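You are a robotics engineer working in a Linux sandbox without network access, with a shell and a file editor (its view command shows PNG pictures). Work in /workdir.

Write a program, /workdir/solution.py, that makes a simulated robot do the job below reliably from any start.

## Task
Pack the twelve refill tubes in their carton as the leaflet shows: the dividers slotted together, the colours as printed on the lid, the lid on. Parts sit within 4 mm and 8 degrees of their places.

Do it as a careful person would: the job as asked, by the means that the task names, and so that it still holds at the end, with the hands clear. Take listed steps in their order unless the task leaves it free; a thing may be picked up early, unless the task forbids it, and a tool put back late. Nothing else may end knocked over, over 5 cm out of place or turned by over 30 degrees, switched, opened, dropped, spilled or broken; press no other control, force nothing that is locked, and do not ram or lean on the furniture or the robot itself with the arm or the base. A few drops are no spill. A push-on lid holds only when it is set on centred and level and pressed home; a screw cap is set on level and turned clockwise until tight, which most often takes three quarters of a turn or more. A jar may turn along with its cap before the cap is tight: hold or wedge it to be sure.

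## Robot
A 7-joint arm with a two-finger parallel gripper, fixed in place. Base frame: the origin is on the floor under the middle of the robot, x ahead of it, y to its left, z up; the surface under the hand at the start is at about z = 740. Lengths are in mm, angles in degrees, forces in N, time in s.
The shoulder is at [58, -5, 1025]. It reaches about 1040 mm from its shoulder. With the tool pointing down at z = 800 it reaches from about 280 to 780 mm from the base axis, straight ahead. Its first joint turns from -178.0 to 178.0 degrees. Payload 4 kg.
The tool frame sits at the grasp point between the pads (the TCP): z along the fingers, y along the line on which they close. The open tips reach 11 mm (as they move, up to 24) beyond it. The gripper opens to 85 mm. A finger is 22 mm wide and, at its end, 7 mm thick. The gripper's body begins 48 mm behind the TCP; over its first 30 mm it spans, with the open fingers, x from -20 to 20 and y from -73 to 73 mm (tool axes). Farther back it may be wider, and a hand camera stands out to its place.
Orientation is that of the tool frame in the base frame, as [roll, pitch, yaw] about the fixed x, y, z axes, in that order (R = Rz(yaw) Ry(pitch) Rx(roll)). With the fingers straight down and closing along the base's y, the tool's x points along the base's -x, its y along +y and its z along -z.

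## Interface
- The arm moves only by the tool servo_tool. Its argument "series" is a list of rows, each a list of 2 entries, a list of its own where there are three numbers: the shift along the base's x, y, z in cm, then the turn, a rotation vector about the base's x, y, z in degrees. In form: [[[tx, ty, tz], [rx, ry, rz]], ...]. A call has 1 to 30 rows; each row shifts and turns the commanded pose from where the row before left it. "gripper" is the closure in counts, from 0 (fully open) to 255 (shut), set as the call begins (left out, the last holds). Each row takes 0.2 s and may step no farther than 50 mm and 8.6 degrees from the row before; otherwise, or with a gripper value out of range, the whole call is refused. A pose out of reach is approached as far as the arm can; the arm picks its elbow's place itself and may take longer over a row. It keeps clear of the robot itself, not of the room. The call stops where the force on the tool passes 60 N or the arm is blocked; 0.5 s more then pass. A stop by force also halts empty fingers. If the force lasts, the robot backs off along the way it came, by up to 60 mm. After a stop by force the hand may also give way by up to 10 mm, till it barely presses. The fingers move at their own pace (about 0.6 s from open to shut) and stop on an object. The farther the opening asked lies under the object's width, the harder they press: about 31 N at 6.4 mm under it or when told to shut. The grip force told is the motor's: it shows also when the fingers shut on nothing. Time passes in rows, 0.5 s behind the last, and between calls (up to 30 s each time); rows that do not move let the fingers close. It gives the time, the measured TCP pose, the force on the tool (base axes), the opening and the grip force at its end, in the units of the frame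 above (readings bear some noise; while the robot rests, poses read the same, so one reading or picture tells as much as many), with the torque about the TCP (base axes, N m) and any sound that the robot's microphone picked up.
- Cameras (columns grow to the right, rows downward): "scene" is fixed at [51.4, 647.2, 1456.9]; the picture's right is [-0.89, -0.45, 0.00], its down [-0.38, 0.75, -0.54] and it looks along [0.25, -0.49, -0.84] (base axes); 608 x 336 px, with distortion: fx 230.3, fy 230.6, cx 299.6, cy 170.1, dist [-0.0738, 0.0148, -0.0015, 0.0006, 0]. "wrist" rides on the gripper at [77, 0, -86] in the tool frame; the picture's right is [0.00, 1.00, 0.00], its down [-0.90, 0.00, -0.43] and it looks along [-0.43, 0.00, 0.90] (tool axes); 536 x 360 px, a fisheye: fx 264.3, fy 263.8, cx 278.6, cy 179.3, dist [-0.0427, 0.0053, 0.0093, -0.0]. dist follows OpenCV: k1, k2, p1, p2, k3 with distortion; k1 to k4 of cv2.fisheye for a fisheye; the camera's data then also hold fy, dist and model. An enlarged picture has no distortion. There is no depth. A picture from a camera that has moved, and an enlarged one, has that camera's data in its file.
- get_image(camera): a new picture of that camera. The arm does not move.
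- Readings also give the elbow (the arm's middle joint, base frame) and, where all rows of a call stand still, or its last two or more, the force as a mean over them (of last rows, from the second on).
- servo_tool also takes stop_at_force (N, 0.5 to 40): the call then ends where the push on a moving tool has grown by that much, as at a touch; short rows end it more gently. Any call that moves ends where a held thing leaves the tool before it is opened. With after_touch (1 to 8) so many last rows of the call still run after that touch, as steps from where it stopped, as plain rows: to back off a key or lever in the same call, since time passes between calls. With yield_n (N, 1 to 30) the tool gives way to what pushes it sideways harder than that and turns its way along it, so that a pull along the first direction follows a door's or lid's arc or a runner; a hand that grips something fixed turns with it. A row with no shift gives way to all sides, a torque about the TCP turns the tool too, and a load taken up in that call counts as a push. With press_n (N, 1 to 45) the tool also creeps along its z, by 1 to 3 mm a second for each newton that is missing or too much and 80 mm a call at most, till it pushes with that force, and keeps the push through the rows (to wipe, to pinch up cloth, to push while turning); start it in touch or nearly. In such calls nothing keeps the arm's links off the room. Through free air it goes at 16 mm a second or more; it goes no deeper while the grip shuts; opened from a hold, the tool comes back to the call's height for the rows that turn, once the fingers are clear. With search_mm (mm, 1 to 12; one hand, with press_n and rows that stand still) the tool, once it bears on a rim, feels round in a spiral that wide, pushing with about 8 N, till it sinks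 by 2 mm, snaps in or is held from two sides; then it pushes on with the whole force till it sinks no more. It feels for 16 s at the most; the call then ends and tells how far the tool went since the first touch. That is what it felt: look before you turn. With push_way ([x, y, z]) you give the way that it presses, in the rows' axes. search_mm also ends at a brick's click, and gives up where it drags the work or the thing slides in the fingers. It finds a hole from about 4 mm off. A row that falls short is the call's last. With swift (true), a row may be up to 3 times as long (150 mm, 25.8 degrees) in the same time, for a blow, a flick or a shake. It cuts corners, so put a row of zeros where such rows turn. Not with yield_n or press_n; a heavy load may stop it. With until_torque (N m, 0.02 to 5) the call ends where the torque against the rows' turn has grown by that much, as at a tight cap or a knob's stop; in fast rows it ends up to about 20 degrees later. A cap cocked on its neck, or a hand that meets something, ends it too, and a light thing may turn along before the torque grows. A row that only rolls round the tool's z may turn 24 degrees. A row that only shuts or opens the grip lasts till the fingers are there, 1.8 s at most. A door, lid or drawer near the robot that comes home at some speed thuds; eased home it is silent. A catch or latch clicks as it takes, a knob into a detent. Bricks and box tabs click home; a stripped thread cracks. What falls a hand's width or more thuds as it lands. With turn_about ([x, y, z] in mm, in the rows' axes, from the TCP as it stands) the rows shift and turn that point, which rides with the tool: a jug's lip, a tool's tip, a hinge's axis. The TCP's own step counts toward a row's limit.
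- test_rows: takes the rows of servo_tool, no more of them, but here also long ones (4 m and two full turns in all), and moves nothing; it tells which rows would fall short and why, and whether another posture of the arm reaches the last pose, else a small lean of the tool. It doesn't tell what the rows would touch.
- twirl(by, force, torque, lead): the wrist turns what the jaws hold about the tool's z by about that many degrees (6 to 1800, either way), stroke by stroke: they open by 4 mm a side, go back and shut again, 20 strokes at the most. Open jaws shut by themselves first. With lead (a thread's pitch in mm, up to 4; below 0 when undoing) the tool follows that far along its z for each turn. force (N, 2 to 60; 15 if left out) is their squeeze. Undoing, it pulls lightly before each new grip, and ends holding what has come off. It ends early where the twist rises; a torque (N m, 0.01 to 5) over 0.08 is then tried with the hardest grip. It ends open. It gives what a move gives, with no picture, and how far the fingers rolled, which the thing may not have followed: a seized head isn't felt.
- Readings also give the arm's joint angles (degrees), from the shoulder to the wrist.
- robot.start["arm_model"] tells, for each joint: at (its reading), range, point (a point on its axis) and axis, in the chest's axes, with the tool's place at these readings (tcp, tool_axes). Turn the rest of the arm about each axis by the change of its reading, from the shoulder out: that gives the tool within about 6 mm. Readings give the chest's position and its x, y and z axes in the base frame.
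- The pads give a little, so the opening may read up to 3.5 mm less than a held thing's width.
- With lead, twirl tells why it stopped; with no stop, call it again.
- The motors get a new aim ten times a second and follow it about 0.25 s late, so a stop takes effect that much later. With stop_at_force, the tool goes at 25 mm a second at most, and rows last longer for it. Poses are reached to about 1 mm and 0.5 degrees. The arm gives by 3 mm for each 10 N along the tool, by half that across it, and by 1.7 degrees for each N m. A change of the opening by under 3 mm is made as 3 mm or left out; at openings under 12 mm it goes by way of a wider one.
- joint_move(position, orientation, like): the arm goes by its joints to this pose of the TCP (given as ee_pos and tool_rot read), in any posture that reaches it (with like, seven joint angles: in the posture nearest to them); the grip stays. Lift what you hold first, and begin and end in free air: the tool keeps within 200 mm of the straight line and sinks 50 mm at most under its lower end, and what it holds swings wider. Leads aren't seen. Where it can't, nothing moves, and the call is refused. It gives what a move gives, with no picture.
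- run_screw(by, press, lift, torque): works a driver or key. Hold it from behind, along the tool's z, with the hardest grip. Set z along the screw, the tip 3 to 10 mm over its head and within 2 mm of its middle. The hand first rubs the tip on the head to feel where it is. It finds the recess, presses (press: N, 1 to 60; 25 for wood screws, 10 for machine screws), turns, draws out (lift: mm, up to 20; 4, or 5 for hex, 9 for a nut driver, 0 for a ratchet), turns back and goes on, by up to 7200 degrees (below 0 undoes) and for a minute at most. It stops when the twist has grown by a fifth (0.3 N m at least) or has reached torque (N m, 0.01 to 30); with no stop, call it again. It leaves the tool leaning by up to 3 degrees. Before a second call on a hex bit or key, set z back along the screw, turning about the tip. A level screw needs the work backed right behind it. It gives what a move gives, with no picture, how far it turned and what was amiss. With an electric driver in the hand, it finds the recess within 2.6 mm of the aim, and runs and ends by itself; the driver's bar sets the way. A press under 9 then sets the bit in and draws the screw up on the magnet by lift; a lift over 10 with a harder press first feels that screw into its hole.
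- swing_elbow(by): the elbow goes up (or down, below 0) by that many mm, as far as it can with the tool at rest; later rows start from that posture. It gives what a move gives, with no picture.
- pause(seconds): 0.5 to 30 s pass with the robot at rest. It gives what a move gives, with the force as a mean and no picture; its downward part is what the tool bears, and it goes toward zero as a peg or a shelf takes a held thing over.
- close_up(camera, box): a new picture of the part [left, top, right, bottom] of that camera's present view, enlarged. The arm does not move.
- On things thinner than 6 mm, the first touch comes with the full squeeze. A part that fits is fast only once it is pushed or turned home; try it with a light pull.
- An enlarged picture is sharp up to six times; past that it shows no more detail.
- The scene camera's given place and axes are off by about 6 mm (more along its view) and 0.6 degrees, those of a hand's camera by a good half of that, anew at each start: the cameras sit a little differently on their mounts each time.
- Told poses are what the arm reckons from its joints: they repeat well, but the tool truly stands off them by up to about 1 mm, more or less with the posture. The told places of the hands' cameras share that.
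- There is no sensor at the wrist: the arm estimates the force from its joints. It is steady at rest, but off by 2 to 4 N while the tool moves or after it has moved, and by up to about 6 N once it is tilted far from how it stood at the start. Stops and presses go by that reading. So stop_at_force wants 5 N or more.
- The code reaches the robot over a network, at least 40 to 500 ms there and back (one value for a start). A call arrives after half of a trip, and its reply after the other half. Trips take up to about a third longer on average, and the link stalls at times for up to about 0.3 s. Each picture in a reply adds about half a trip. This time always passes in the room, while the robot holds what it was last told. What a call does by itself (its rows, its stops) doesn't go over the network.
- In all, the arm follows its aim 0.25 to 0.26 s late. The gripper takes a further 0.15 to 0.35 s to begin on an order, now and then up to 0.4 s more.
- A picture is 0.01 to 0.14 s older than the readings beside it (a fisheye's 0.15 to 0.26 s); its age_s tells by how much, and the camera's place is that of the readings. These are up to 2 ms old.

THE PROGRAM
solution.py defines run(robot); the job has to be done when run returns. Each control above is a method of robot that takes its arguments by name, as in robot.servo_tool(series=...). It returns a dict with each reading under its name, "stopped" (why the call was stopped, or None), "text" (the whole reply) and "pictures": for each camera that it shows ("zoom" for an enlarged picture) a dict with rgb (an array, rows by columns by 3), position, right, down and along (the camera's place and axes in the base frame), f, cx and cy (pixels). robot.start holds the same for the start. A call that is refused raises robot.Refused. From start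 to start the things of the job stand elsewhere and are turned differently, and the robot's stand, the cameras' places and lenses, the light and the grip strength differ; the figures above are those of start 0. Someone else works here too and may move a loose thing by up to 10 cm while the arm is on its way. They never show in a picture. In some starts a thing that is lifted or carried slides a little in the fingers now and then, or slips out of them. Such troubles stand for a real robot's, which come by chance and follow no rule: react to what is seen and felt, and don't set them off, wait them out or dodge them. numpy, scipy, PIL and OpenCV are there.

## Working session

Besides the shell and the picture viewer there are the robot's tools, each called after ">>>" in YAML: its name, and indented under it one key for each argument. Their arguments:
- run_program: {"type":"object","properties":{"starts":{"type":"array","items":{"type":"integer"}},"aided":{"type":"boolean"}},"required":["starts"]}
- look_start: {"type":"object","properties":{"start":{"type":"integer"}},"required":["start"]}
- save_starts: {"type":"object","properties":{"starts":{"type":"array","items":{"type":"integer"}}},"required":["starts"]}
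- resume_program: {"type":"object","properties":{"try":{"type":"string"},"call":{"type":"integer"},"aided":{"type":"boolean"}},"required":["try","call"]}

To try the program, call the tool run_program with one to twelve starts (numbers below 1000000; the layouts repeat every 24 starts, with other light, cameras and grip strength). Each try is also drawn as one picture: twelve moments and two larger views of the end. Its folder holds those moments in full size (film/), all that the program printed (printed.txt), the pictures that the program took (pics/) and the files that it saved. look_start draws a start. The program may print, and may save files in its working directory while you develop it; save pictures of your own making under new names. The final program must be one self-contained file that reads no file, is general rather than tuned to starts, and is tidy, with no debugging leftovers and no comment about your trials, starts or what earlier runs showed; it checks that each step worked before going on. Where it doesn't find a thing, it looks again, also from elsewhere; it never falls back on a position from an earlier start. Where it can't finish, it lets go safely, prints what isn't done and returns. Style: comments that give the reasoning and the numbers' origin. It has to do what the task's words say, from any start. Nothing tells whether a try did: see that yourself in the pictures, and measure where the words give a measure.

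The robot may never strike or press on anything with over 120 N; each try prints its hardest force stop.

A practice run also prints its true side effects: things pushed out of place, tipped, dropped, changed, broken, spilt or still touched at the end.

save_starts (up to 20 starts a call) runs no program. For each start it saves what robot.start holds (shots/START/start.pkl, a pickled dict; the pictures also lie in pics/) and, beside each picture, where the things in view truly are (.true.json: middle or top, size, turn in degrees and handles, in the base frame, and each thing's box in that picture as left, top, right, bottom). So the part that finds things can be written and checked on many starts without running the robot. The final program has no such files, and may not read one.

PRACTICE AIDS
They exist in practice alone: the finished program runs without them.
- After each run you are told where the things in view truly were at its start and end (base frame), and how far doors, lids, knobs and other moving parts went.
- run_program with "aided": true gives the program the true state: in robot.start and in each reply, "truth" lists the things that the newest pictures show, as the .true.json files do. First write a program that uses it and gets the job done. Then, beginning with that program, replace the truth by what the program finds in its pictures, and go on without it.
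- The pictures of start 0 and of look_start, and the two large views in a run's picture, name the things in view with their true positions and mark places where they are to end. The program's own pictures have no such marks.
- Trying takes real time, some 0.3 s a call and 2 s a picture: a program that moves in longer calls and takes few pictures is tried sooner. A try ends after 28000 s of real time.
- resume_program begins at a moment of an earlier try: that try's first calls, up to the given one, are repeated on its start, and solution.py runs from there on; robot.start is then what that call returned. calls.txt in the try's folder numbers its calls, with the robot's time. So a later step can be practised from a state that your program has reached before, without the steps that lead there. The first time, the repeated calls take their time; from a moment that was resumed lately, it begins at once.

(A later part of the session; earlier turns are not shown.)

```bash
cd /workdir; cat src/a_*.py src/b_*.py src/c_*.py src/d_*.py
```

```text
"""Pack twelve refill tubes in their carton: short dividers, long divider, tubes, lid.

Lengths are in mm, angles in degrees, forces in N. Things are found by fitting their
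known shapes to the wrist camera's pictures; every part is looked at just before it is
taken, again in the hand over the carton, and once more after it is let go.
"""
from bisect import bisect_left
from copy import copy
from itertools import product

import cv2
import numpy as np
from scipy import ndimage
from scipy.optimize import least_squares
from scipy.spatial import cKDTree
from scipy.spatial.transform import Rotation


# ---------------------------------------------------------------- the parts, measured

TABLE = 740.0                           # as the task gives it; the survey measures it
COLOURS = ("red", "blue", "yellow")
PITCH = 44.0                            # between grooves, between cells, between the lid's dots
CARTON = np.array([133.0, 53.0, 70.0])  # half length, half width, height
RIM = np.array([131.5, 51.5])           # the middle of the wall's cut edge
FLOOR = 3.0                             # the carton's floor over the table
ROW = 22.25                             # a row of cells from the carton's middle
SHORT, LONG = 50.0, 129.5               # half lengths of the dividers
DIVIDER_HEIGHT, DIVIDER_THICKNESS = 40.0, 3.0
NOTCH = 20.0                            # how deep the dividers are slotted
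RACK_HEIGHT, RACK_PITCH = 24.0, 32.0    # the dividers' holders, and the spacing of their slots
RACKED = 50.0                           # a racked divider's top over the table
TUBE_RADIUS, TUBE_HEIGHT = 16.0, 60.0   # the cap is the widest part
BODY_RADIUS, LABEL = 14.8, 7.2          # under the cap; the coloured label begins this high
LID = np.array([136.5, 57.0, 27.0])     # half length, half width, height
DOT_ROW, DOT_RADIUS = 30.8, 13.75       # the printed dots
BAR = np.array([41.0, 9.0, 27.0])       # the handle: half length, half width, top over the lid's
CAMERA = np.array([76.9, 0.0, -86.3])   # the wrist camera's told place in the tool frame
MAT = np.array([95.0, 122.0, 108.0])    # the table's green mat in neutral light
LEAFLET = np.array([210.0, 297.0, 27.0])  # an A3 sheet: half width, slant height, lean back in degrees

# ---------------------------------------------------------------- geometry

UP = np.array([0.0, 0.0, 1.0])
FINGERS_DOWN = np.diag([1.0, -1.0, -1.0])


def wrap(angle, period=360.0):
    return (angle + period / 2) % period - period / 2


def unit(v):
    return v / np.maximum(np.linalg.norm(v, axis=-1, keepdims=True), 1e-9)


def heading(angle):
    return np.array([np.cos(np.radians(angle)), np.sin(np.radians(angle)), 0.0])


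def bearing(v):
    return float(np.degrees(np.arctan2(v[1], v[0])))


def turn(vector):
    """Rotation matrix of a rotation vector given in degrees."""
    return cv2.Rodrigues(np.radians(np.asarray(vector, float)))[0]


def turn_of(matrix):
    return np.degrees(Rotation.from_matrix(matrix).as_rotvec())


def angle_between(a, b):
    return float(np.degrees(np.arccos(np.clip(unit(a) @ unit(b), -1, 1))))


class Pose:
    """A place and an orientation; called on points, it carries them to the outer frame."""

    def __init__(self, p=(0, 0, 0), R=np.eye(3)):
        self.p, self.R = np.array(p, float), np.array(R, float)

    @staticmethod
    def flat(x, y, z, yaw):
        return Pose((x, y, z), turn((0, 0, yaw)))

    def __call__(self, points):
        return np.asarray(points, float) @ self.R.T + self.p

    def __mul__(self, other):
        return Pose(self(other.p), self.R @ other.R)

    def inverse(self):
        return Pose(-self.p @ self.R, self.R.T)

    def local(self, points):
        return (np.asarray(points, float) - self.p) @ self.R

    def shifted(self, by):
        return Pose(self.p + by, self.R)

    def nudged(self, six):
        """Shifted and turned along and about its own axes."""
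        return self * Pose(six[:3], turn(six[3:]))

    def moved(self, six):
        """Shifted and turned along and about the outer axes."""
        return Pose(self.p + six[:3], turn(six[3:]) @ self.R)

    @property
    def yaw(self):
        return bearing(self.R[:, 0])

    @property
    def tilt(self):
        return angle_between(self.R[:, 2], UP)


def hand_axes(yaw, lean=0.0, toward=0.0):
    """Tool axes: fingers down, camera on the side `yaw`, tips swung by `lean` `toward` a bearing."""
    return turn(lean * heading(toward - 90)) @ turn((0, 0, yaw)) @ FINGERS_DOWN


def lean_and_yaw(R):
    """The reverse of hand_axes, with the lean as a rotation vector that turns along with the yaw."""
    lean = unit(np.cross(-UP, R[:, 2])) * angle_between(-UP, R[:, 2])
    yaw = bearing(turn(-lean) @ R[:, 0])
    return lean @ turn((0, 0, yaw)), yaw


# ---------------------------------------------------------------- the hand's shape

def tip_reach(opening):
    """How far the fingertips stand beyond the TCP: they swing on 57 mm links, 11 mm when open."""
    return np.sqrt(57.15 ** 2 - (opening / 2 - 4.9) ** 2) - 32.6


def hand_boxes(opening):
    """The hand as boxes (low corner, high corner) in the tool frame; the camera sees the first nine."""
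    tip, y = tip_reach(opening), opening / 2
    finger = [((-11, y, tip - 6.5), (11, y + 7, tip)),
              ((-11, y, tip - 42), (11, y + 13.3, tip - 6.5)),
              ((-19, y, tip - 62), (19, y + 33, tip - 42)),
              ((-19, 0.8 * y, -80), (19, max(y + 33, 63), tip - 62))]
    mirrored = [((x0, -y1, z0), (x1, -y0, z1)) for (x0, y0, z0), (x1, y1, z1) in finger]
    rest = [((-20, -40, -85), (20, 40, -48)),       # palm
            ((-52, -45, -150), (45, 45, -80)),      # motor
            ((45, -18, -130), (102, 18, -76)),      # camera
            ((40, -47, -180), (84, 47, -126)),      # the arm's own camera housing
            ((-50, -50, -350), (50, 50, -150))]     # wrist
    return np.array(finger + mirrored + rest, float)


def box_corners(low, high):
    return np.array([(x, y, z) for x in (low[0], high[0]) for y in (low[1], high[1]) for z in (low[2], high[2])])


def lowest(boxes, frame):
    """The height of the lowest corner of boxes that ride on a frame."""
    return float(frame.p[2] + np.minimum(boxes[:, 0] * frame.R[2], boxes[:, 1] * frame.R[2]).sum(1).min())


def clearance(boxes, frame, points):
    """The least distance from the points to boxes that ride on `frame`; below 0 inside one."""
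    if not len(points):
        return np.inf
    local = frame.local(points)[:, None]
    outside = np.maximum(boxes[:, 0] - local, local - boxes[:, 1])
    return float((np.linalg.norm(np.maximum(outside, 0), axis=-1) + np.minimum(outside.max(-1), 0)).min())

# ---------------------------------------------------------------- pictures

class View:
    """One picture with its lens and its place. `mount` corrects the told place of the camera."""

    def __init__(self, picture, tool=None, opening=None):
        self.rgb = np.asarray(picture["rgb"])
        self.height, self.width = self.rgb.shape[:2]
        self.focal = np.array([picture["f"], picture.get("fy", picture["f"])])
        self.centre = np.array([picture["cx"], picture["cy"]])
        self.fisheye = picture.get("model") == "fisheye"
        self.dist = np.append(picture.get("dist", []), np.zeros(5))
        axes = np.column_stack([picture["right"], picture["down"], picture["along"]])
        # The hand camera's place is reckoned from the TCP, so that what is seen and what is moved to agree.
        self.told = Pose(picture["position"] if tool is None else tool(CAMERA), Rotation.from_matrix(axes).as_matrix())
        self.pose = self.told
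        self.tool, self.opening = tool, opening

    def remount(self, mount):
        self.pose = self.told.nudged(mount)
        return self

    def _fish(self, t):
        k = self.dist
        return 1 + t ** 2 * (k[0] + t ** 2 * (k[1] + t ** 2 * (k[2] + t ** 2 * k[3])))

    def _bend(self, a, b):
        k = self.dist
        r2 = np.minimum(a * a + b * b, 4.0)
        g = 1 + r2 * (k[0] + r2 * (k[1] + r2 * k[4]))
        return (a * g + 2 * k[2] * a * b + k[3] * (r2 + 2 * a * a),
                b * g + 2 * k[3] * a * b + k[2] * (r2 + 2 * b * b))

    def project(self, points, pose=None):
        x, y, z = np.moveaxis((pose or self.pose).local(points), -1, 0)
        if self.fisheye:
            r = np.maximum(np.hypot(x, y), 1e-9)
            t = np.minimum(np.arctan2(r, z), 1.5)
            scale = t * self._fish(t) / r
            a, b = x * scale, y * scale
        else:
            z = np.maximum(z, 1.0)
            a, b = self._bend(x / z, y / z)
        return np.stack([a, b], -1) * self.focal + self.centre

    def rays(self, pixels):
        a, b = np.moveaxis((np.asarray(pixels, float) - self.centre) / self.focal, -1, 0)
        if self.fisheye:
            t = seen = np.maximum(np.hypot(a, b), 1e-9)
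            for _ in range(6):
                t = seen / self._fish(t)
            d = [a / seen * np.sin(t), b / seen * np.sin(t), np.cos(t)]
        else:
            x, y = a, b
            for _ in range(8):
                bent = self._bend(x, y)
                x, y = x + a - bent[0], y + b - bent[1]
            d = [x, y, np.ones_like(x)]
        return unit(np.stack(d, -1)) @ self.pose.R.T

    def on_level(self, pixels, z):
        """Where the rays of these pixels meet the level plane at height z."""
        d = self.rays(pixels)
        return self.pose.p + d * ((z - self.pose.p[2]) / np.minimum(d[..., 2], -0.02))[..., None]
```

```bash
cd /workdir; cat src/e_*.py src/f_*.py src/g_*.py
```

```text
def ramp(x, low, high):
    return np.clip((x - low) / (high - low), 0, 1).astype(np.float32)


def sample(field, pixels):
    pixels = np.asarray(pixels, np.float32)
    if not pixels.size:
        return np.zeros(pixels.shape[:-1])
    flat = pixels.reshape(-1, pixels.shape[-2], 2)
    return cv2.remap(field, flat, None, cv2.INTER_LINEAR).reshape(pixels.shape[:-1])


class Sight(View):
    """A picture sorted into soft masks of the things' colours, with the green mat as the grey card."""

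    def __init__(self, picture, tool=None, opening=None, mat=None):
        super().__init__(picture, tool, opening)
        hue, saturation, value = np.moveaxis(cv2.cvtColor(self.rgb, cv2.COLOR_RGB2HSV), -1, 0)
        green = (hue > 38) & (hue < 100) & (saturation > 28) & (saturation < 160) & (value > 55)
        self.mat = np.median(self.rgb[green], 0) if green.sum() > 2000 else MAT if mat is None else mat
        r, g, b = np.moveaxis((self.rgb * (MAT / self.mat)).astype(np.float32), -1, 0)
        total = r + g + b + 12
        warm, sunny = (r - g) / total, (g - b) / total
        self.fields = {
            "light": r,
            "red": ramp(warm - 1.2 * np.maximum(sunny - 0.03, 0), 0.06, 0.22),
            "blue": ramp(-sunny, 0.04, 0.16),
            "yellow": ramp(sunny - np.maximum(warm - 0.08, 0), 0.12, 0.22),
            "card": ramp(warm, 0.0, 0.04) * ramp(warm, 0.22, 0.17) * ramp(sunny, 0.02, 0.05) * ramp(sunny, 0.19, 0.15),
            "mat": ramp(warm, -0.02, -0.05) * ramp(sunny, -0.03, 0.0) * ramp(sunny, 0.15, 0.1),
            "white": ramp(np.minimum(np.minimum(r, g), b), 140, 170) * ramp(np.abs(warm) + np.abs(sunny), 0.08, 0.05)}
        # A blurred colour reaches far into a dark ground; weighted by its brightness, it ends at the true edge.
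        self.fields.update({"lit " + name: self.fields[name] * np.maximum(r, b) / 100 for name in COLOURS})
        self.fields["dot"] = np.maximum.reduce([self.fields[name] for name in COLOURS])
        self.fields["face"] = self.fields["card"] * ramp(r, 120, 160)
        self.fields["base"] = ramp(np.minimum(np.minimum(r, g), b), 90, 130) * (1 - self.fields["mat"] - self.fields["dot"]).clip(0)
        self.clear = np.ones((self.height, self.width), np.float32)
        if tool is not None:
            # The fisheye's picture is a disc, black from 1.07 focal lengths out.
            rows, columns = np.indices(self.clear.shape)
            self.clear[np.hypot(columns - self.centre[0], rows - self.centre[1]) > 1.07 * self.focal[0]] = 0
            for low, high in hand_boxes(opening)[:9]:
                self.hide(tool(box_corners(low - 1.5, high + 1.5)))

    def hide(self, points):
        """Leaves out the part of the picture that a convex thing covers; its edges bend in a fisheye."""
        share = np.linspace(0, 1, 7)[:, None, None, None]
        pixels = self.project(points[:, None] * share + points * (1 - share)).reshape(-1, 2)
        cv2.fillConvexPoly(self.clear, cv2.convexHull(pixels.round().astype(np.int32)), 0)

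    def without(self, solids):
        """A copy in which these convex things are left out."""
        sight = copy(self)
        sight.clear = self.clear.copy()
        for corners in solids:
            sight.hide(corners)
        return sight

    def sees(self, points):
        return sample(self.clear, self.project(np.atleast_2d(points))) > 0.99


# ---------------------------------------------------------------- coarse search and fine fit

class Plan:
    """A square of the table seen from straight above, pieced together from sights."""

    def __init__(self, centre, half, step=2.0):
        self.step = step
        ticks = np.arange(-half, half + step, step)
        self.xy = np.stack(np.meshgrid(ticks, ticks), -1) + np.asarray(centre)[:2]

    def pixels(self, sight, z):
        return sight.project(np.dstack([self.xy, np.full(self.xy.shape[:2], z)]))

    def layer(self, sights, z, read, unseen=0.0):
        """The mean over the sights of read(sight, pixels) on the level z; near sights count more."""
        total, weight = np.full(self.xy.shape[:2], 1e-3 * unseen), 1e-3
        for sight in sights:
            pixels = self.pixels(sight, z)
            share = sample(sight.clear, pixels) / (1 + ((self.xy - sight.pose.p[:2]) ** 2).sum(-1) / 250 ** 2) ** 2
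            total, weight = total + share * read(sight, pixels), weight + share
        return (total / weight).astype(np.float32)

    def colour(self, sights, z, name, unseen=0.0):
        return self.layer(sights, z, lambda sight, pixels: sample(sight.fields[name], pixels), unseen)

    def cut_edges(self, sights, z):
        """Card's cut edges face the light: brown lines under 10 mm wide, brighter than both sides."""
        def read(sight, pixels):
            line = cv2.morphologyEx(sample(sight.fields["light"], pixels), cv2.MORPH_TOPHAT, np.ones((5, 5)))
            return ramp(line, 4, 30) * sample(sight.fields["card"], pixels)
        return cv2.GaussianBlur(cv2.dilate(self.layer(sights, z, read), np.ones((3, 3))), (0, 0), 1.0)

    def covers(self, point, margin=25):
        return bool((self.xy[0, 0] + margin < point[:2]).all() and (point[:2] < self.xy[-1, -1] - margin).all())

    def within(self, pose, half_length, half_width):
        local = (self.xy - pose.p[:2]) @ pose.R[:2, :2]
        return (np.abs(local) < (half_length, half_width)).all(-1)

    def mean_under(self, layer, points, yaw):
        """For every place, the layer's mean under the points when they are put there, turned by yaw."""
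        cells = np.round(points[:, :2] @ turn((0, 0, yaw))[:2, :2].T / self.step).astype(int)
        half = np.abs(cells).max()
        kernel = np.zeros((2 * half + 1, 2 * half + 1), np.float32)
        np.add.at(kernel, (cells[:, 1] + half, cells[:, 0] + half), 1 / len(points))
        return cv2.filter2D(layer, -1, kernel, borderType=cv2.BORDER_CONSTANT)

    def best(self, score, yaws, z):
        """The flat pose with the highest score(yaw), and that score."""
        found = []
        for yaw in yaws:
            scores = score(yaw)
            at = np.unravel_index(scores.argmax(), scores.shape)
            found.append((Pose.flat(*self.xy[at], z, yaw), float(scores[at])))
        return max(found, key=lambda f: f[1])


class Edges:
    """Points on a thing's edges, in its own frame: `along` the edge, `out` across it, and the half
    width of a bright line there (0 for a step that falls outward)."""

    def __init__(self, field, points, along, out, half=0.0):
        self.field, self.points = field, np.asarray(points, float)
        self.along, self.out = (np.broadcast_to(np.asarray(v, float), self.points.shape) for v in (along, out))
        self.half = half

    def trace(self, sight, pose, span):
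        """Looks `span` pixels to both sides of each visible point. Gives the points that show an edge,
        its pixels and normals, and how many points are visible."""
        at = sight.project(pose(self.points))
        seen = sample(sight.clear, at) > 0.99
        if not seen.any():
            return np.zeros((0, 3)), np.zeros((0, 2)), np.zeros((0, 2)), 0
        points, at = self.points[seen], at[seen]
        tangent = unit(sight.project(pose(points + self.along[seen])) - at)
        normal = tangent[:, ::-1] * (1, -1)
        scale = ((sight.project(pose(points + self.out[seen])) - at) * normal).sum(1)
        normal *= np.where(scale < 0, -1, 1)[:, None]
        width = self.half * np.abs(scale)[:, None]
        steps = np.arange(-span, span + 0.01, 0.2)

        def read(name, offset):
            middle = at[:, None] + normal[:, None] * (steps + offset)[..., None]
            return sum(sample(sight.fields[name], middle + k * tangent[:, None]) for k in (-0.7, 0.0, 0.7)) / 3

        response = read(self.field, width - 0.7) - read(self.field, width + 0.7)
        if self.half:
            # Against white paper the line's outer side is a step up instead.
            response = np.maximum(response, -response * read("white", width + 2))
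            rise = read(self.field, 0.7 - width) - read(self.field, -0.7 - width)
            response = (response + rise - 0.5 * np.abs(response - rise)) / 2
        response = ndimage.gaussian_filter1d(response, 1.5, axis=1)
        peak = np.clip(response.argmax(1), 1, len(steps) - 2)
        before, top, after = (response[np.arange(len(peak)), peak + k] for k in (-1, 0, 1))
        ok = (top > (6 if self.field == "light" else 0.15)) & (top >= np.maximum(before, after))
        marks = at + normal * (steps[peak] + 0.1 * (after - before) / np.maximum(2 * top - before - after, 1e-6))[:, None]
        ok[ok] = sample(sight.clear, marks[ok]) > 0.99
        return points[ok], marks[ok], normal[ok], len(points)


FLAT, UPRIGHT, SHIFT, FREE = [0, 1, 5], [0, 1], [0, 1, 2], [0, 1, 2, 3, 4, 5]


def six_of(values, free):
    six = np.zeros(6)
    six[free] = values
    return six


def misses(sight, pose, traced, camera=None):
    points, marks, normals, _ = traced
    return ((sight.project(pose(points), camera) - marks) * normals).sum(1)


def softened(errors, scale):
    """Residuals whose squares sum to the Cauchy loss, so that a stray mark counts for little."""
    return scale * np.sign(errors) * np.sqrt(np.log1p((errors / scale) ** 2))


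def fit(sights, outline, pose, free=FLAT, spans=(6, 3, 2)):
    """Moves the pose till the edges that outline(sight, pose) lists lie on those in the pictures.
    Gives the pose and, for each kind of edge, how many points agree and how many are visible."""
    for span in spans:
        traces = [[(sight, edges.trace(sight, pose, span)) for edges in outline(sight, pose)] for sight in sights]

        def residuals(values):
            moved = pose.moved(six_of(values, free))
            errors = np.concatenate([misses(sight, moved, traced) for row in traces for sight, traced in row])
            # The pull toward the guess keeps it from drifting along edges that do not fix it.
            return np.append(softened(errors, span / 4), values / 4)
        values = least_squares(residuals, np.zeros(len(free))).x
        pose = pose.moved(six_of(values, free))
    agree = np.array([[(np.abs(misses(sight, pose, traced)) < 1).sum() for sight, traced in row] for row in traces])
    visible = np.array([[traced[3] for _, traced in row] for row in traces])
    return pose, agree.sum(0), visible.sum(0)


def hunt(sights, probes, flat, heights):
    """The pose of a thing that may lie anyhow, and a score up to 1. Each probe is (field, points, weight):
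    the thing's points that should show that field, or not, if the weight is below 0. Trial poses, the
    orientation `flat` turned and tipped at random, are strewn on the first field and bred."""
    random = np.random.default_rng(0)

    def score(places, axes):
        total = np.zeros(len(places))
        for (field, points, weight), sight in product(probes, sights):
            pixels = sight.project(places[:, None] + points @ axes.transpose(0, 2, 1))
            total += weight * ((2 * sample(sight.fields[field], pixels) - 1) * sample(sight.clear, pixels)).mean(1)
        return total / len(sights) / sum(abs(weight) for _, _, weight in probes)

    def jolted(axes, by):
        return Rotation.from_rotvec(np.radians(by)).as_matrix() @ axes

    seeds = []
    for sight in sights:
        pixels = np.argwhere(sight.fields[probes[0][0]] * sight.clear > 0.6)[:, ::-1]
        if len(pixels):
            seeds.append(sight.on_level(random.choice(pixels, 6000), random.uniform(*heights, 6000)))
    if not seeds:
        return Pose(), 0.0
    places = np.vstack(seeds)
    count, middle = len(places), probes[0][1].mean(0)
    axes = jolted(flat, random.uniform(0, 360, (count, 1)) * UP)
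    axes = jolted(axes, random.normal(0, 25, (count, 3)) * random.integers(0, 2, (count, 1)))
    places -= axes @ middle
    # Each of the best climbs on its own, so that a good start is not crowded out by a lucky one.
    best = np.argsort(-score(places, axes))[:120]
    places, axes = places[best], axes[best]
    for size in np.geomspace(6, 0.4, 28):
        jolts = random.normal(0, size, (len(places), 24, 6)) * (np.arange(24) > 0)[:, None]
        tried_axes = jolted(np.repeat(axes, 24, 0), 1.5 * jolts[..., 3:].reshape(-1, 3))
        tried = ((places + axes @ middle)[:, None] + jolts[..., :3]).reshape(-1, 3) - tried_axes @ middle
        scores = score(tried, tried_axes).reshape(-1, 24)
        keep = np.argsort(-scores.max(1))[:max(8, int(0.9 * len(places)))]
        best = 24 * keep + scores.argmax(1)[keep]
        places, axes = tried[best], tried_axes[best]
    return Pose(places[0], axes[0]), float(scores.max())


# ---------------------------------------------------------------- the things
# The carton's frame is on the table under its middle; a divider's and a lid's in the middle of the top;
# a tube's in its centre. x runs along the length, z is up.

def line(start, end, step=4.0):
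    start, end = np.array(start, float), np.array(end, float)
    return np.linspace(start, end, int(np.linalg.norm(end - start) / step) + 1)


def sheet_of(half_length, half_width, z=0.0, step=6.0):
    return np.vstack([line((-half_length, v, z), (half_length, v, z), step)
                      for v in np.linspace(-half_width, half_width, int(2 * half_width / step) + 1)])


def carton_outline(sight=None, pose=None):
    (u, v), z = RIM, CARTON[2]
    return ([Edges("light", line((5 - u, s * v, z), (u - 5, s * v, z), 6), (1, 0, 0), (0, s, 0), 1.1) for s in (-1, 1)]
            + [Edges("light", line((s * u, 4 - v, z), (s * u, v - 4, z)), (0, 1, 0), (s, 0, 0), 1.1) for s in (-1, 1)])


def search_carton(sights, plan, table):
    z = table + CARTON[2]
    edges = plan.cut_edges(sights, z)
    filled = 1 - np.maximum(plan.colour(sights, z, "mat", 0.3), plan.colour(sights, z, "white"))
    near_mat = cv2.dilate(plan.colour(sights, table, "mat", 0.3), np.ones((15, 15)))
    walls = [e.points for e in carton_outline()]
    sides, ends, inside = np.vstack(walls[:2]), np.vstack(walls[2:]), sheet_of(*RIM - 6)
    around = np.vstack(walls) * (1.2, 1.5, 0)
    return plan.best(lambda yaw: (plan.mean_under(edges, sides, yaw) + plan.mean_under(edges, ends, yaw)) / 2
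                     * plan.mean_under(filled, inside, yaw) ** 3 * plan.mean_under(near_mat, around, yaw),
                     np.arange(0, 180, 2.5), table)


def calibrate(sights, carton):
    """The wrist camera's true seat on its mount, and the carton's pose and so the table's height, from
    the rim in all sights: views from opposite sides tell a camera's error from the carton's place."""
    mount = np.zeros(6)
    for span in (8, 5, 3, 2):
        traces = [(sight, edges.trace(sight.remount(mount), carton, span))
                  for sight in sights for edges in carton_outline()]

        def residuals(x):
            moved = carton.nudged(six_of(x[6:], [0, 1, 2, 5]))
            return np.concatenate([misses(sight, moved, traced, sight.told.nudged(x[:6])) for sight, traced in traces]
                                  + [x[:3] / 20, x[3:6] / 2, x[6:] / 50])
        x = least_squares(residuals, np.append(mount, np.zeros(4)), loss="cauchy", f_scale=span / 5).x
        mount, carton = x[:6], carton.nudged(six_of(x[6:], [0, 1, 2, 5]))
    return mount, carton


def divider_outline(half_length):
    """Of a standing one: the top edge as a bright line, in two halves, and its two ends."""
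    return ([Edges("light", line((s * 8, 0, 0), (s * (half_length - 3), 0, 0), 3), (1, 0, 0), (0, 1, 0), 1.5)
             for s in (-1, 1)]
            + [Edges("light", line((s * half_length, -0.4, 0), (s * half_length, 0.4, 0), 0.2), (0, 1, 0), (s, 0, 0))
               for s in (-1, 1)])


def face_outline(half_length, pose):
    """Of a fallen one: the border of its upper face."""
    x, y, z = half_length, np.sign(pose.R[2, 1]) * DIVIDER_THICKNESS / 2, -DIVIDER_HEIGHT
    return ([Edges("light", line((4 - x, y, at), (x - 4, y, at)), (1, 0, 0), (0, 0, s)) for at, s in ((0, 1), (z, -1))]
            + [Edges("light", line((s * x, y, -4), (s * x, y, z + 6), 3), UP, (s, 0, 0)) for s in (-1, 1)])


def search_dividers(sights, plan, table, half_length, offsets, yaws, others):
    """A rack with dividers at these offsets across it, away from the other things' (pose, half sizes)."""
    z = table + RACKED
    edges = plan.cut_edges(sights, z)
    dark = plan.layer(sights, table + 15, lambda sight, pixels: ramp(sample(sight.fields["light"], pixels), 75, 55))
    mat = plan.colour(sights, z, "mat", 0.5)
    for pose, half in others:
        edges[plan.within(pose, half[0] + 8, half[1] + 8)] = 0
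    tops = np.vstack([line((-half_length, v, 0), (half_length, v, 0), 2) for v in offsets])
    beyond = np.vstack([line((s * (half_length + 5), v, 0), (s * (half_length + 25), v, 0), 2)
                        for v in offsets for s in (-1, 1)])
    rack = np.vstack([sheet_of(half_length / 2, 14) + (0, v, 0) for v in offsets])
    return plan.best(lambda yaw: (plan.mean_under(edges, tops, yaw) - 0.3 * plan.mean_under(edges, beyond, yaw))
                     * ramp(plan.mean_under(dark, rack, yaw), -0.1, 0.2)
                     * ramp(plan.mean_under(mat, beyond, yaw), -0.2, 0.4), yaws, z)


def ring(radius, count):
    angles = np.linspace(0, 2 * np.pi, count, endpoint=False)
    return radius * np.column_stack([np.cos(angles), np.sin(angles), np.zeros(count)])


def lid_dots():
    return np.array([((i - 2.5) * PITCH, side * DOT_ROW, 0) for side in (1, -1) for i in range(6)])


def lid_outline(sight, pose):
    """The printed dots, against the white squares they sit on, but for what the handle hides or is seen too flat."""
    eye, out, edges = pose.local(sight.pose.p), ring(1, 12), []
    for dot in lid_dots():
        rays = unit(eye - dot - DOT_RADIUS * out)
        passed = dot + DOT_RADIUS * out + rays / np.maximum(rays[:, 2:], 0.01) * np.linspace(0, BAR[2], 8)[:, None, None]
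        shown = out[(rays[:, 2] > 0.35) & ~(np.abs(passed[..., :2]) < BAR[:2] + 3).all(-1).any(0)]
        edges.append(Edges("dot", dot + DOT_RADIUS * shown, np.cross(UP, shown), shown))
    return edges


def search_lid(sights, plan, z, yaws):
    dotted, white = plan.colour(sights, z, "dot"), plan.colour(sights, z, "white")
    dots = np.vstack([dot + ring(7, 6) for dot in lid_dots()])
    corners = np.vstack([dot + ring(22, 8)[1::2] for dot in lid_dots()])
    return plan.best(lambda yaw: plan.mean_under(dotted, dots, yaw) * ramp(plan.mean_under(white, corners, yaw), 0, 0.6),
                     yaws, z)


def read_lid(sights, lid):
    """The colour of each dot, in the order of lid_dots; None unless there are four of each."""
    colours = []
    for dot in lid_dots():
        spots = lid(dot + ring(7, 8))
        colours.append(max(COLOURS, key=lambda name: sum(
            (sample(s.fields[name], s.project(spots)) * s.sees(spots)).sum() for s in sights)))
    return colours if all(colours.count(name) == 4 for name in COLOURS) else None


def tube_outline(colour, sight, pose):
    """The coloured silhouette: the outer arcs of the cap's top and the label's foot, and the two sides."""
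    eye, out, top = pose.local(sight.pose.p), ring(1, 36), TUBE_HEIGHT / 2
    edges = []
    for radius, z, end in ((TUBE_RADIUS, top - 0.5, 1), (BODY_RADIUS, LABEL - top, -1)):
        arc = out[(out @ eye > radius) != (end * (eye[2] - z) > 0)]
        edges.append(Edges("lit " + colour, radius * arc + UP * z, np.cross(UP, arc), arc))
    away = np.hypot(*eye[:2])
    side = np.degrees(np.arccos(min(TUBE_RADIUS / away, 1)))
    levels = [(TUBE_RADIUS, z) for z in (26, 22, 18)] + [(BODY_RADIUS, z) for z in (2, -4, -10, -16)]
    spots = [(r * heading(bearing(eye) + s * side), z) for s in (-1, 1) for r, z in levels if away > 40]
    points = np.array([p + UP * z for p, z in spots]).reshape(-1, 3)
    return edges + [Edges("lit " + colour, points, UP, unit(points * (1, 1, 0)))]


def search_tubes(sights, plan, table, colour):
    """Places where a standing tube's colour fills its section at every height, best first."""
    disc = np.vstack([ring(r, 12) for r in (5, 9, 13)])
    levels = [plan.mean_under(plan.colour(sights, table + z, colour), disc, 0) for z in (12, 35, TUBE_HEIGHT)]
    score = np.minimum.reduce(levels) + 0.2 * levels[-1]
    peaks = np.argwhere((score == ndimage.maximum_filter(score, int(28 / plan.step))) & (score > 0.7))
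    return [Pose((*plan.xy[i, j], table + TUBE_HEIGHT / 2)) for i, j in sorted(peaks, key=lambda at: -score[tuple(at)])]


def search_leaflet(sights, plan, table, facing):
    """The foot of the white sheet: x along it, y away from the robot."""
    white = plan.colour(sights, table, "white")
    half = LEAFLET[0]
    paper, before = sheet_of(half, 6) + (0, 12, 0), sheet_of(half, 6) - (0, 12, 0)
    beside = np.vstack([sheet_of(12, 6) + (s * (half + 20), 6, 0) for s in (-1, 1)])
    return plan.best(lambda yaw: plan.mean_under(white, paper, yaw) - plan.mean_under(white, before, yaw)
                     - 0.5 * plan.mean_under(white, beside, yaw), facing - 90 + np.arange(-70, 70, 2.0), table)
```

```bash
cd /workdir; cat src/h_*.py src/j_*.py; cat dev/rec.py
```

```text
# ---------------------------------------------------------------- the arm

class Reach:
    """Where the arm gets to, from its link lengths; the elbow is taken to point up."""

    def __init__(self, start):
        model = start["arm_model"]
        chest = Pose(start["chest position"], np.array(start["chest axes"]).T)
        point = chest(model["point"])
        self.shoulder = np.append(point[0][:2], point[1][2])
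        axis = np.array(model["axis"]) @ chest.R.T
        self.upper = abs((point[3] - point[1]) @ axis[2])
        self.fore = abs((point[5] - point[3]) @ axis[4])
        self.hand = float(np.linalg.norm(chest(model["tcp"]) - point[5]))

    def polar(self, p):
        d = np.asarray(p)[:2] - self.shoulder[:2]
        return float(np.hypot(*d)), bearing(d)

    def point(self, radius, azimuth, z):
        return np.append(self.shoulder[:2] + radius * heading(azimuth)[:2], z)

    def posture(self, tool):
        """Spare length of the stretched arm, and the angles of joints 4 to 7."""
        wrist = tool.p - self.hand * tool.R[:, 2]
        radius, azimuth = self.polar(wrist)
        rise = wrist[2] - self.shoulder[2]
        a, b, span = self.upper, self.fore, np.hypot(radius, rise)
        elbow = np.arccos(np.clip((span ** 2 - a * a - b * b) / (2 * a * b), -1, 1))
        pitch = np.pi / 2 - np.arctan2(rise, radius) + np.arctan2(a * np.sin(elbow), b + a * np.cos(elbow))
        M = (turn((0, 0, azimuth)) @ turn((0, np.degrees(pitch), 0))).T @ tool.R
        return (a + b - span, np.degrees(elbow), bearing(M[:, 2]), angle_between(M[:, 2], UP),
                wrap(180 - bearing((-M[2, 0], M[2, 1]))))

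    def elbow_height(self, tool):
        wrist = tool.p - self.hand * tool.R[:, 2] - self.shoulder
        a, b, span = self.upper, self.fore, np.linalg.norm(wrist)
        lift = np.arccos(np.clip((a * a + span ** 2 - b * b) / (2 * a * span), -1, 1))
        return self.shoulder[2] + a * np.sin(np.arcsin(wrist[2] / span) + lift)

    def allows(self, tool, spare=8.0):
        """Inside the joints' ranges, and off the straight wrist where the servo would flail."""
        left, elbow, twist, bend, roll = self.posture(tool)
        return left >= spare and elbow < 135 and abs(twist) < 115 and 14 < bend < 108 and abs(roll) < 158


class Arm:
    """Moves to absolute poses through servo_tool, and keeps the last readings."""

    STILL = [[0.0, 0.0, 0.0], [0.0, 0.0, 0.0]]

    def __init__(self, robot):
        self.robot = robot
        self.reach = Reach(robot.start)
        self.last = robot.start

    @property
    def tool(self):
        axes = Rotation.from_euler("xyz", self.last["tool_rot"], degrees=True).as_matrix()
        return Pose(self.last["ee_pos"], axes)

    @property
    def opening(self):
        return self.last["gripper_width"]

    def way(self, start, goal, step=40.0, arc=True):
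        """Poses from start to goal: round the shoulder, and turning the way that keeps joint 7 off its stop."""
        (lean0, yaw0), (lean1, yaw1) = lean_and_yaw(start.R), lean_and_yaw(goal.R)
        (r0, a0), (r1, a1) = self.reach.polar(start.p), self.reach.polar(goal.p)
        spin = wrap(yaw1 - yaw0)
        if arc:
            now = self.last["joint angles"][6]
            roll = self.reach.posture(goal)[4] - now - wrap(self.reach.posture(start)[4] - now)
            spin += 360 * round((roll + a1 - a0 - spin) / 360)
        length = max(np.linalg.norm(goal.p - start.p), arc * np.radians(abs(a1 - a0)) * max(r0, r1))
        count = max(length / step, (abs(spin) + np.linalg.norm(lean1 - lean0)) / 7.5)
        # A long move starts and ends with a row of half the length, so that nothing is jerked.
        shares = np.ones(max(1, int(np.ceil(count - 1e-6))))
        if len(shares) > 2 and step > 10:
            shares = np.concatenate([[0.5], shares[1:], [0.5]])
        poses = []
        for s in np.cumsum(shares) / shares.sum():
            p = start.p + s * (goal.p - start.p)
            if arc:
                p = self.reach.point(r0 + s * (r1 - r0), a0 + s * (a1 - a0), p[2])
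            poses.append(Pose(p, turn((0, 0, yaw0 + s * spin)) @ turn(lean0 + s * (lean1 - lean0)) @ FINGERS_DOWN))
        return poses

    def follow(self, poses, rest=1, **options):
        """Runs through the poses; False if the robot stopped or fell short on the way."""
        rows, before = [], self.tool
        for pose in poses:
            rows.append([((pose.p - before.p) / 10).tolist(), turn_of(pose.R @ before.R.T).tolist()])
            before = pose
        rows += [self.STILL] * rest
        for first in range(0, len(rows), 30):
            self.last = self.robot.servo_tool(series=rows[first:first + 30], **options)
            if self.last["stopped"] or np.linalg.norm(self.tool.p - poses[min(first + 29, len(poses) - 1)].p) > 6:
                return False
        return True

    def straight(self, goal, step=30.0, **options):
        return self.follow(self.way(self.tool, goal, step, arc=False), **options)

    def raise_elbow(self):
        """The servo shares each turn of the hand with the elbow, which so creeps sideways and down."""
        if self.last["elbow"][2] < self.reach.elbow_height(self.tool) - 30:
            self.last = self.robot.swing_elbow(by=300)

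    def grip(self, opening):
        """Counts for an opening, from the gripper's own readings; 0 shuts it with the full squeeze."""
        counts = np.interp(opening, (0, 2.9, 18.0, 33.3, 42.8, 85.1), (255, 245, 200, 155, 128, 0))
        self.last = self.robot.servo_tool(series=[self.STILL], gripper=int(round(counts)))


# ---------------------------------------------------------------- what is on the table, and ways between

class Bench:
    """What is known of the table and the hand's load, and the poses and ways that keep the hand clear."""

    def __init__(self, reach):
        self.reach, self.table = reach, TABLE
        self.carton, self.leaflet, self.lid = Carton(self), Leaflet(self), Lid(self)
        self.racks = Rack(self, 30.0, 80.0), Rack(self, 75.0, 17.0)
        self.dividers = [Divider(self, self.racks[0], SHORT, k * RACK_PITCH) for k in range(-2, 3)]
        self.dividers.append(Divider(self, self.racks[1], LONG, 0.0))
        self.tubes = [Tube(self, colour) for colour in COLOURS for _ in range(4)]
        self.parts = self.dividers + self.tubes + [self.lid]
        self.bare = np.zeros((0, 3))
        self.held = self.grip = None

    def loose(self, colour=None):
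        return [tube for tube in self.tubes if colour in (None, tube.colour) and not tube.packed]

    def packed_at(self, place):
        return any(part.packed and part.place is place for part in self.parts)

    def obstacles(self, *without):
        """Points on all else; a thing that is missed in a picture may yet be where it was."""
        things = [thing for thing in self.parts + [self.carton, self.leaflet, *self.racks]
                  if thing.pose and not thing.lost and thing not in (self.held, *without)]
        return np.vstack([np.zeros((0, 3))] + [thing.now()(thing.shape) for thing in things])

    def note_bare_mat(self, sights, plan):
        """Spots in easy reach where something could be set down."""
        mat = plan.mean_under(plan.colour(sights, self.table, "mat"), sheet_of(30, 30), 0)
        spots = plan.xy[::8, ::8][mat[::8, ::8] > 0.8]
        self.bare = np.array([(*xy, self.table) for xy in spots if 400 < self.reach.polar(xy)[0] < 600]).reshape(-1, 3)

    def free_spots(self, part, count=4):
        """The bare spots with most room, up to the 100 mm that a leaning hand needs; near ones first."""
        room = cKDTree(self.obstacles(part)[:, :2]).query(self.bare[:, :2])[0].clip(0, 100)
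        spots = []
        for spot in self.bare[np.argsort(np.linalg.norm(self.bare - self.carton.pose.p, axis=1) / 8 - room)]:
            if len(spots) < count and all(np.linalg.norm(spot - other) > 60 for other in spots):
                spots.append(spot)
        return spots

    def room(self, tool, opening, points):
        """The gap between the hand and the points; the fingertips may just touch the table."""
        boxes = hand_boxes(opening)
        near = points[np.linalg.norm(points - tool((0, 0, -90)), axis=1) < 200]
        return min(clearance(boxes, tool, near), lowest(boxes, tool) - self.table + 2)

    def raised(self, tool, opening, part=None, grip=None):
        """The pose straight above at which the hand passes 18 mm over the carton's rim, and its load 32 mm,
        as that may slide down by 23."""
        low = lowest(hand_boxes(opening), tool) - 18
        if part:
            low = min(low, lowest(part.body, tool * grip.inverse()) - 32)
        return tool.shifted(UP * (self.table + CARTON[2] - low))

    def lifted(self, tool, opening):
        """At least as high as that, with what the hand holds now."""
        return max(tool, self.raised(tool, opening, self.held, self.grip), key=lambda pose: pose.p[2])

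    def strain(self, *tools):
        """A cost for postures near the arm's limits, infinite beyond them."""
        cost = 0.0
        for tool in tools:
            if not self.reach.allows(tool):
                return np.inf
            spare, _, twist, bend, roll = self.reach.posture(tool)
            cost = max(cost, (roll / 105) ** 4 + (twist / 70) ** 4 + 0.15 * max(25 - spare, 0) + 0.3 * max(25 - bend, 0))
        return cost

    def way_in(self, part, pose, grip):
        """Where the hand looks at a part from, where it begins the last stretch, and where it grips."""
        tool = pose * grip
        near = tool.shifted(30 * part.approach(pose, grip))
        return self.raised(near, grip.spread).shifted(UP * part.look_from), near, tool

    def around(self, part):
        """What the hand has to keep clear of when it takes a part; a racked one's grips allow for the rack."""
        return self.obstacles(part, *[part.rack] if isinstance(part, Divider) and part.racked else [])

    def best_take(self, part, pose, grip, points, limit):
        """From which side to apply a grip, as (cost, grip); (limit, None) if no side costs less."""
        options = []
        for angle in part.turns(pose):
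            turned = grip.at(Pose.flat(0, 0, 0, angle) * grip)
            if self.reach.allows(pose * turned):
                way = self.way_in(part, pose, turned)
                options.append((self.strain(*way, self.raised(way[2], grip.width, part, turned)), turned, way))
        best = (limit, None)
        for cost, turned, way in sorted(options, key=lambda option: option[0]):
            if cost >= best[0]:
                break
            gap = min(self.room(tool, grip.spread, points) for tool in way[1:])
            cost += 1.5 * max(7 - gap, 0)
            if gap > 0.5 and cost < best[0]:
                best = (cost, turned)
        return best

    def best_put(self, part, grip, targets, drop, limit=np.inf):
        """How to set a held part on one of the targets, as (cost, the target as the part is turned for it, the
        height over it, `drop` at most, at which the fingers still have room to open)."""
        points, options = self.obstacles(part), []
        for target in targets:
            for turned in (spun(target, angle) for angle in part.turns(target)):
                if self.reach.allows(turned * grip):
                    options.append((self.strain(turned * grip, self.raised(turned * grip, grip.width, part, grip)), turned))
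        best = (limit, None, None)
        for cost, target in sorted(options, key=lambda option: option[0]):
            def fits(height):
                return self.room((target * grip).shifted(UP * height), grip.release, points) > 1.0
            heights = [height for height in np.arange(drop, -0.1, -1) if cost + 0.5 * height < best[0]]
            if heights and fits(heights[0]):
                height = heights[bisect_left(heights, True, key=lambda height: not fits(height)) - 1]
                best = (cost + 0.5 * height, target, height)
        return best

    def plan(self, part, pose, targets, drop):
        """The grip that serves best both to take the part from a pose and to put it on one of the targets."""
        points = self.around(part) if pose is part.pose else self.obstacles(part)
        least, best = np.inf, None
        for cost, grip in sorted(part.grips(pose), key=lambda option: option[0]):
            if cost >= least:
                break
            taking, turned = self.best_take(part, pose, grip, points, least - cost)
            if turned:
                putting, target, _ = self.best_put(part, part.settled(turned), targets, drop, least - cost - taking)
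                if target:
                    least, best = cost + taking + putting, turned
        LOG('plan', part.name, pose, least, best and np.round(lean_and_yaw(best.R)[0]), best and best.p)
        return best

    def rests(self, part):
        """Lists of places to set a part down, each with the drop it allows: first those from which it can be
        packed, then those from which it can be brought to the first."""
        ready, halfway = part.rests()
        yield ready, 1.0
        points = self.obstacles(part)
        yield [pose for pose in halfway if clearance(part.body, pose, points) > -1 and self.plan(part, pose, ready, 1.0)], 9.0

    def way_across(self, arm, start, end):
        """Poses between two raised ones; drawn in toward the robot where the leaflet is in the way."""
        part, grip = self.held, self.grip
        points = self.obstacles(part)
        tall = points[points[:, 2] > self.table + CARTON[2] + 5]

        def gap(tool):
            load = clearance(part.body, tool * grip.inverse(), tall) if part else np.inf
            return min(self.room(tool, arm.opening, points), load)

        def drawn_in(tool, by):
            radius, azimuth = self.reach.polar(tool.p)
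            return Pose(self.reach.point(max(radius - by, min(radius, 420)), azimuth, tool.p[2]), tool.R)

        wanted, ways = min(15.0, gap(start), gap(end)) - 1, []
        for by in (0, 50, 100, 170, 250):
            a, b = drawn_in(start, by), drawn_in(end, by)
            poses = [self.lifted(tool, arm.opening) for tool in arm.way(a, b)]
            if by:
                poses = arm.way(start, a, arc=False) + poses + arm.way(b, end, arc=False)
            fault = sum(not self.reach.allows(tool, 3) for tool in poses) + max(wanted - min(map(gap, poses)), 0)
            ways.append((fault, poses))
            if not fault:
                break
        if min(w[0] for w in ways): LOG('way fault', [round(float(w[0]), 1) for w in ways])
        return min(ways, key=lambda way: way[0])[1]

# ======== development only
import pickle as _pk, time as _tm
_f = open('log.txt', 'w')
def LOG(*a):
    with np.printoptions(precision=2, suppress=True, linewidth=200):
        _f.write(' '.join(('%.2f' % x if isinstance(x, float) and abs(x) < 1 else '%.1f' % x if isinstance(x, float) else 'P[%s|%s]' % (np.round(x.p, 1), np.round(turn_of(x.R), 1)) if isinstance(x, Pose) else str(x)) for x in a) + '\n'); _f.flush()
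class Rec:
    def __init__(s, robot):
        s._r = robot; s.start = robot.start; s.Refused = robot.Refused; s.n = 0; s.last = robot.start
        s.f = open('calls.pkl', 'wb'); _pk.dump((0, 'start', {}, dict(robot.start)), s.f); s.f.flush()
    def __getattr__(s, name):
        def call(**kw):
            s.n += 1
            r = getattr(s._r, name)(**kw)
            _pk.dump((s.n, name, kw, dict(r)), s.f); s.f.flush()
            if 'ee_pos' in r:
                extra = [l for l in r['text'].split('\n') if not l.startswith(('time_s', 'ee_pos', 'tool_rot', 'contact_f', 'ft_t', 'gripper_', 'joint', 'elbow', 'chest', 'mean force'))]
                LOG('  #%d' % s.n, name[:5], len(kw.get('series', [])), ' '.join('%s=%s' % (k[:4], v) for k, v in kw.items() if k != 'series'), 't%.0f' % r['time_s'], *r['ee_pos'], '|', *[int(x) for x in r['tool_rot']], 'F', *[int(x) for x in r['contact_force']], 'w', r['gripper_width'], 'g%d' % r['gripper_force'], 'q', *[int(q) for q in r['joint angles']], ' | '.join(e[:110] for e in extra))
            else:
                LOG('  #%d' % s.n, name, kw.get('camera', ''))
            return r
        return call
_run = run
def run(robot):
    import builtins, traceback
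    def _p(*a): LOG('PRINT', *a); builtins.print(*a)
    globals()['print'] = _p
    t = _tm.time()
    try: _run(Rec(robot))
    except Exception: LOG(traceback.format_exc()); raise
    finally: LOG('real', _tm.time() - t, 'cpu', _tm.process_time())
```

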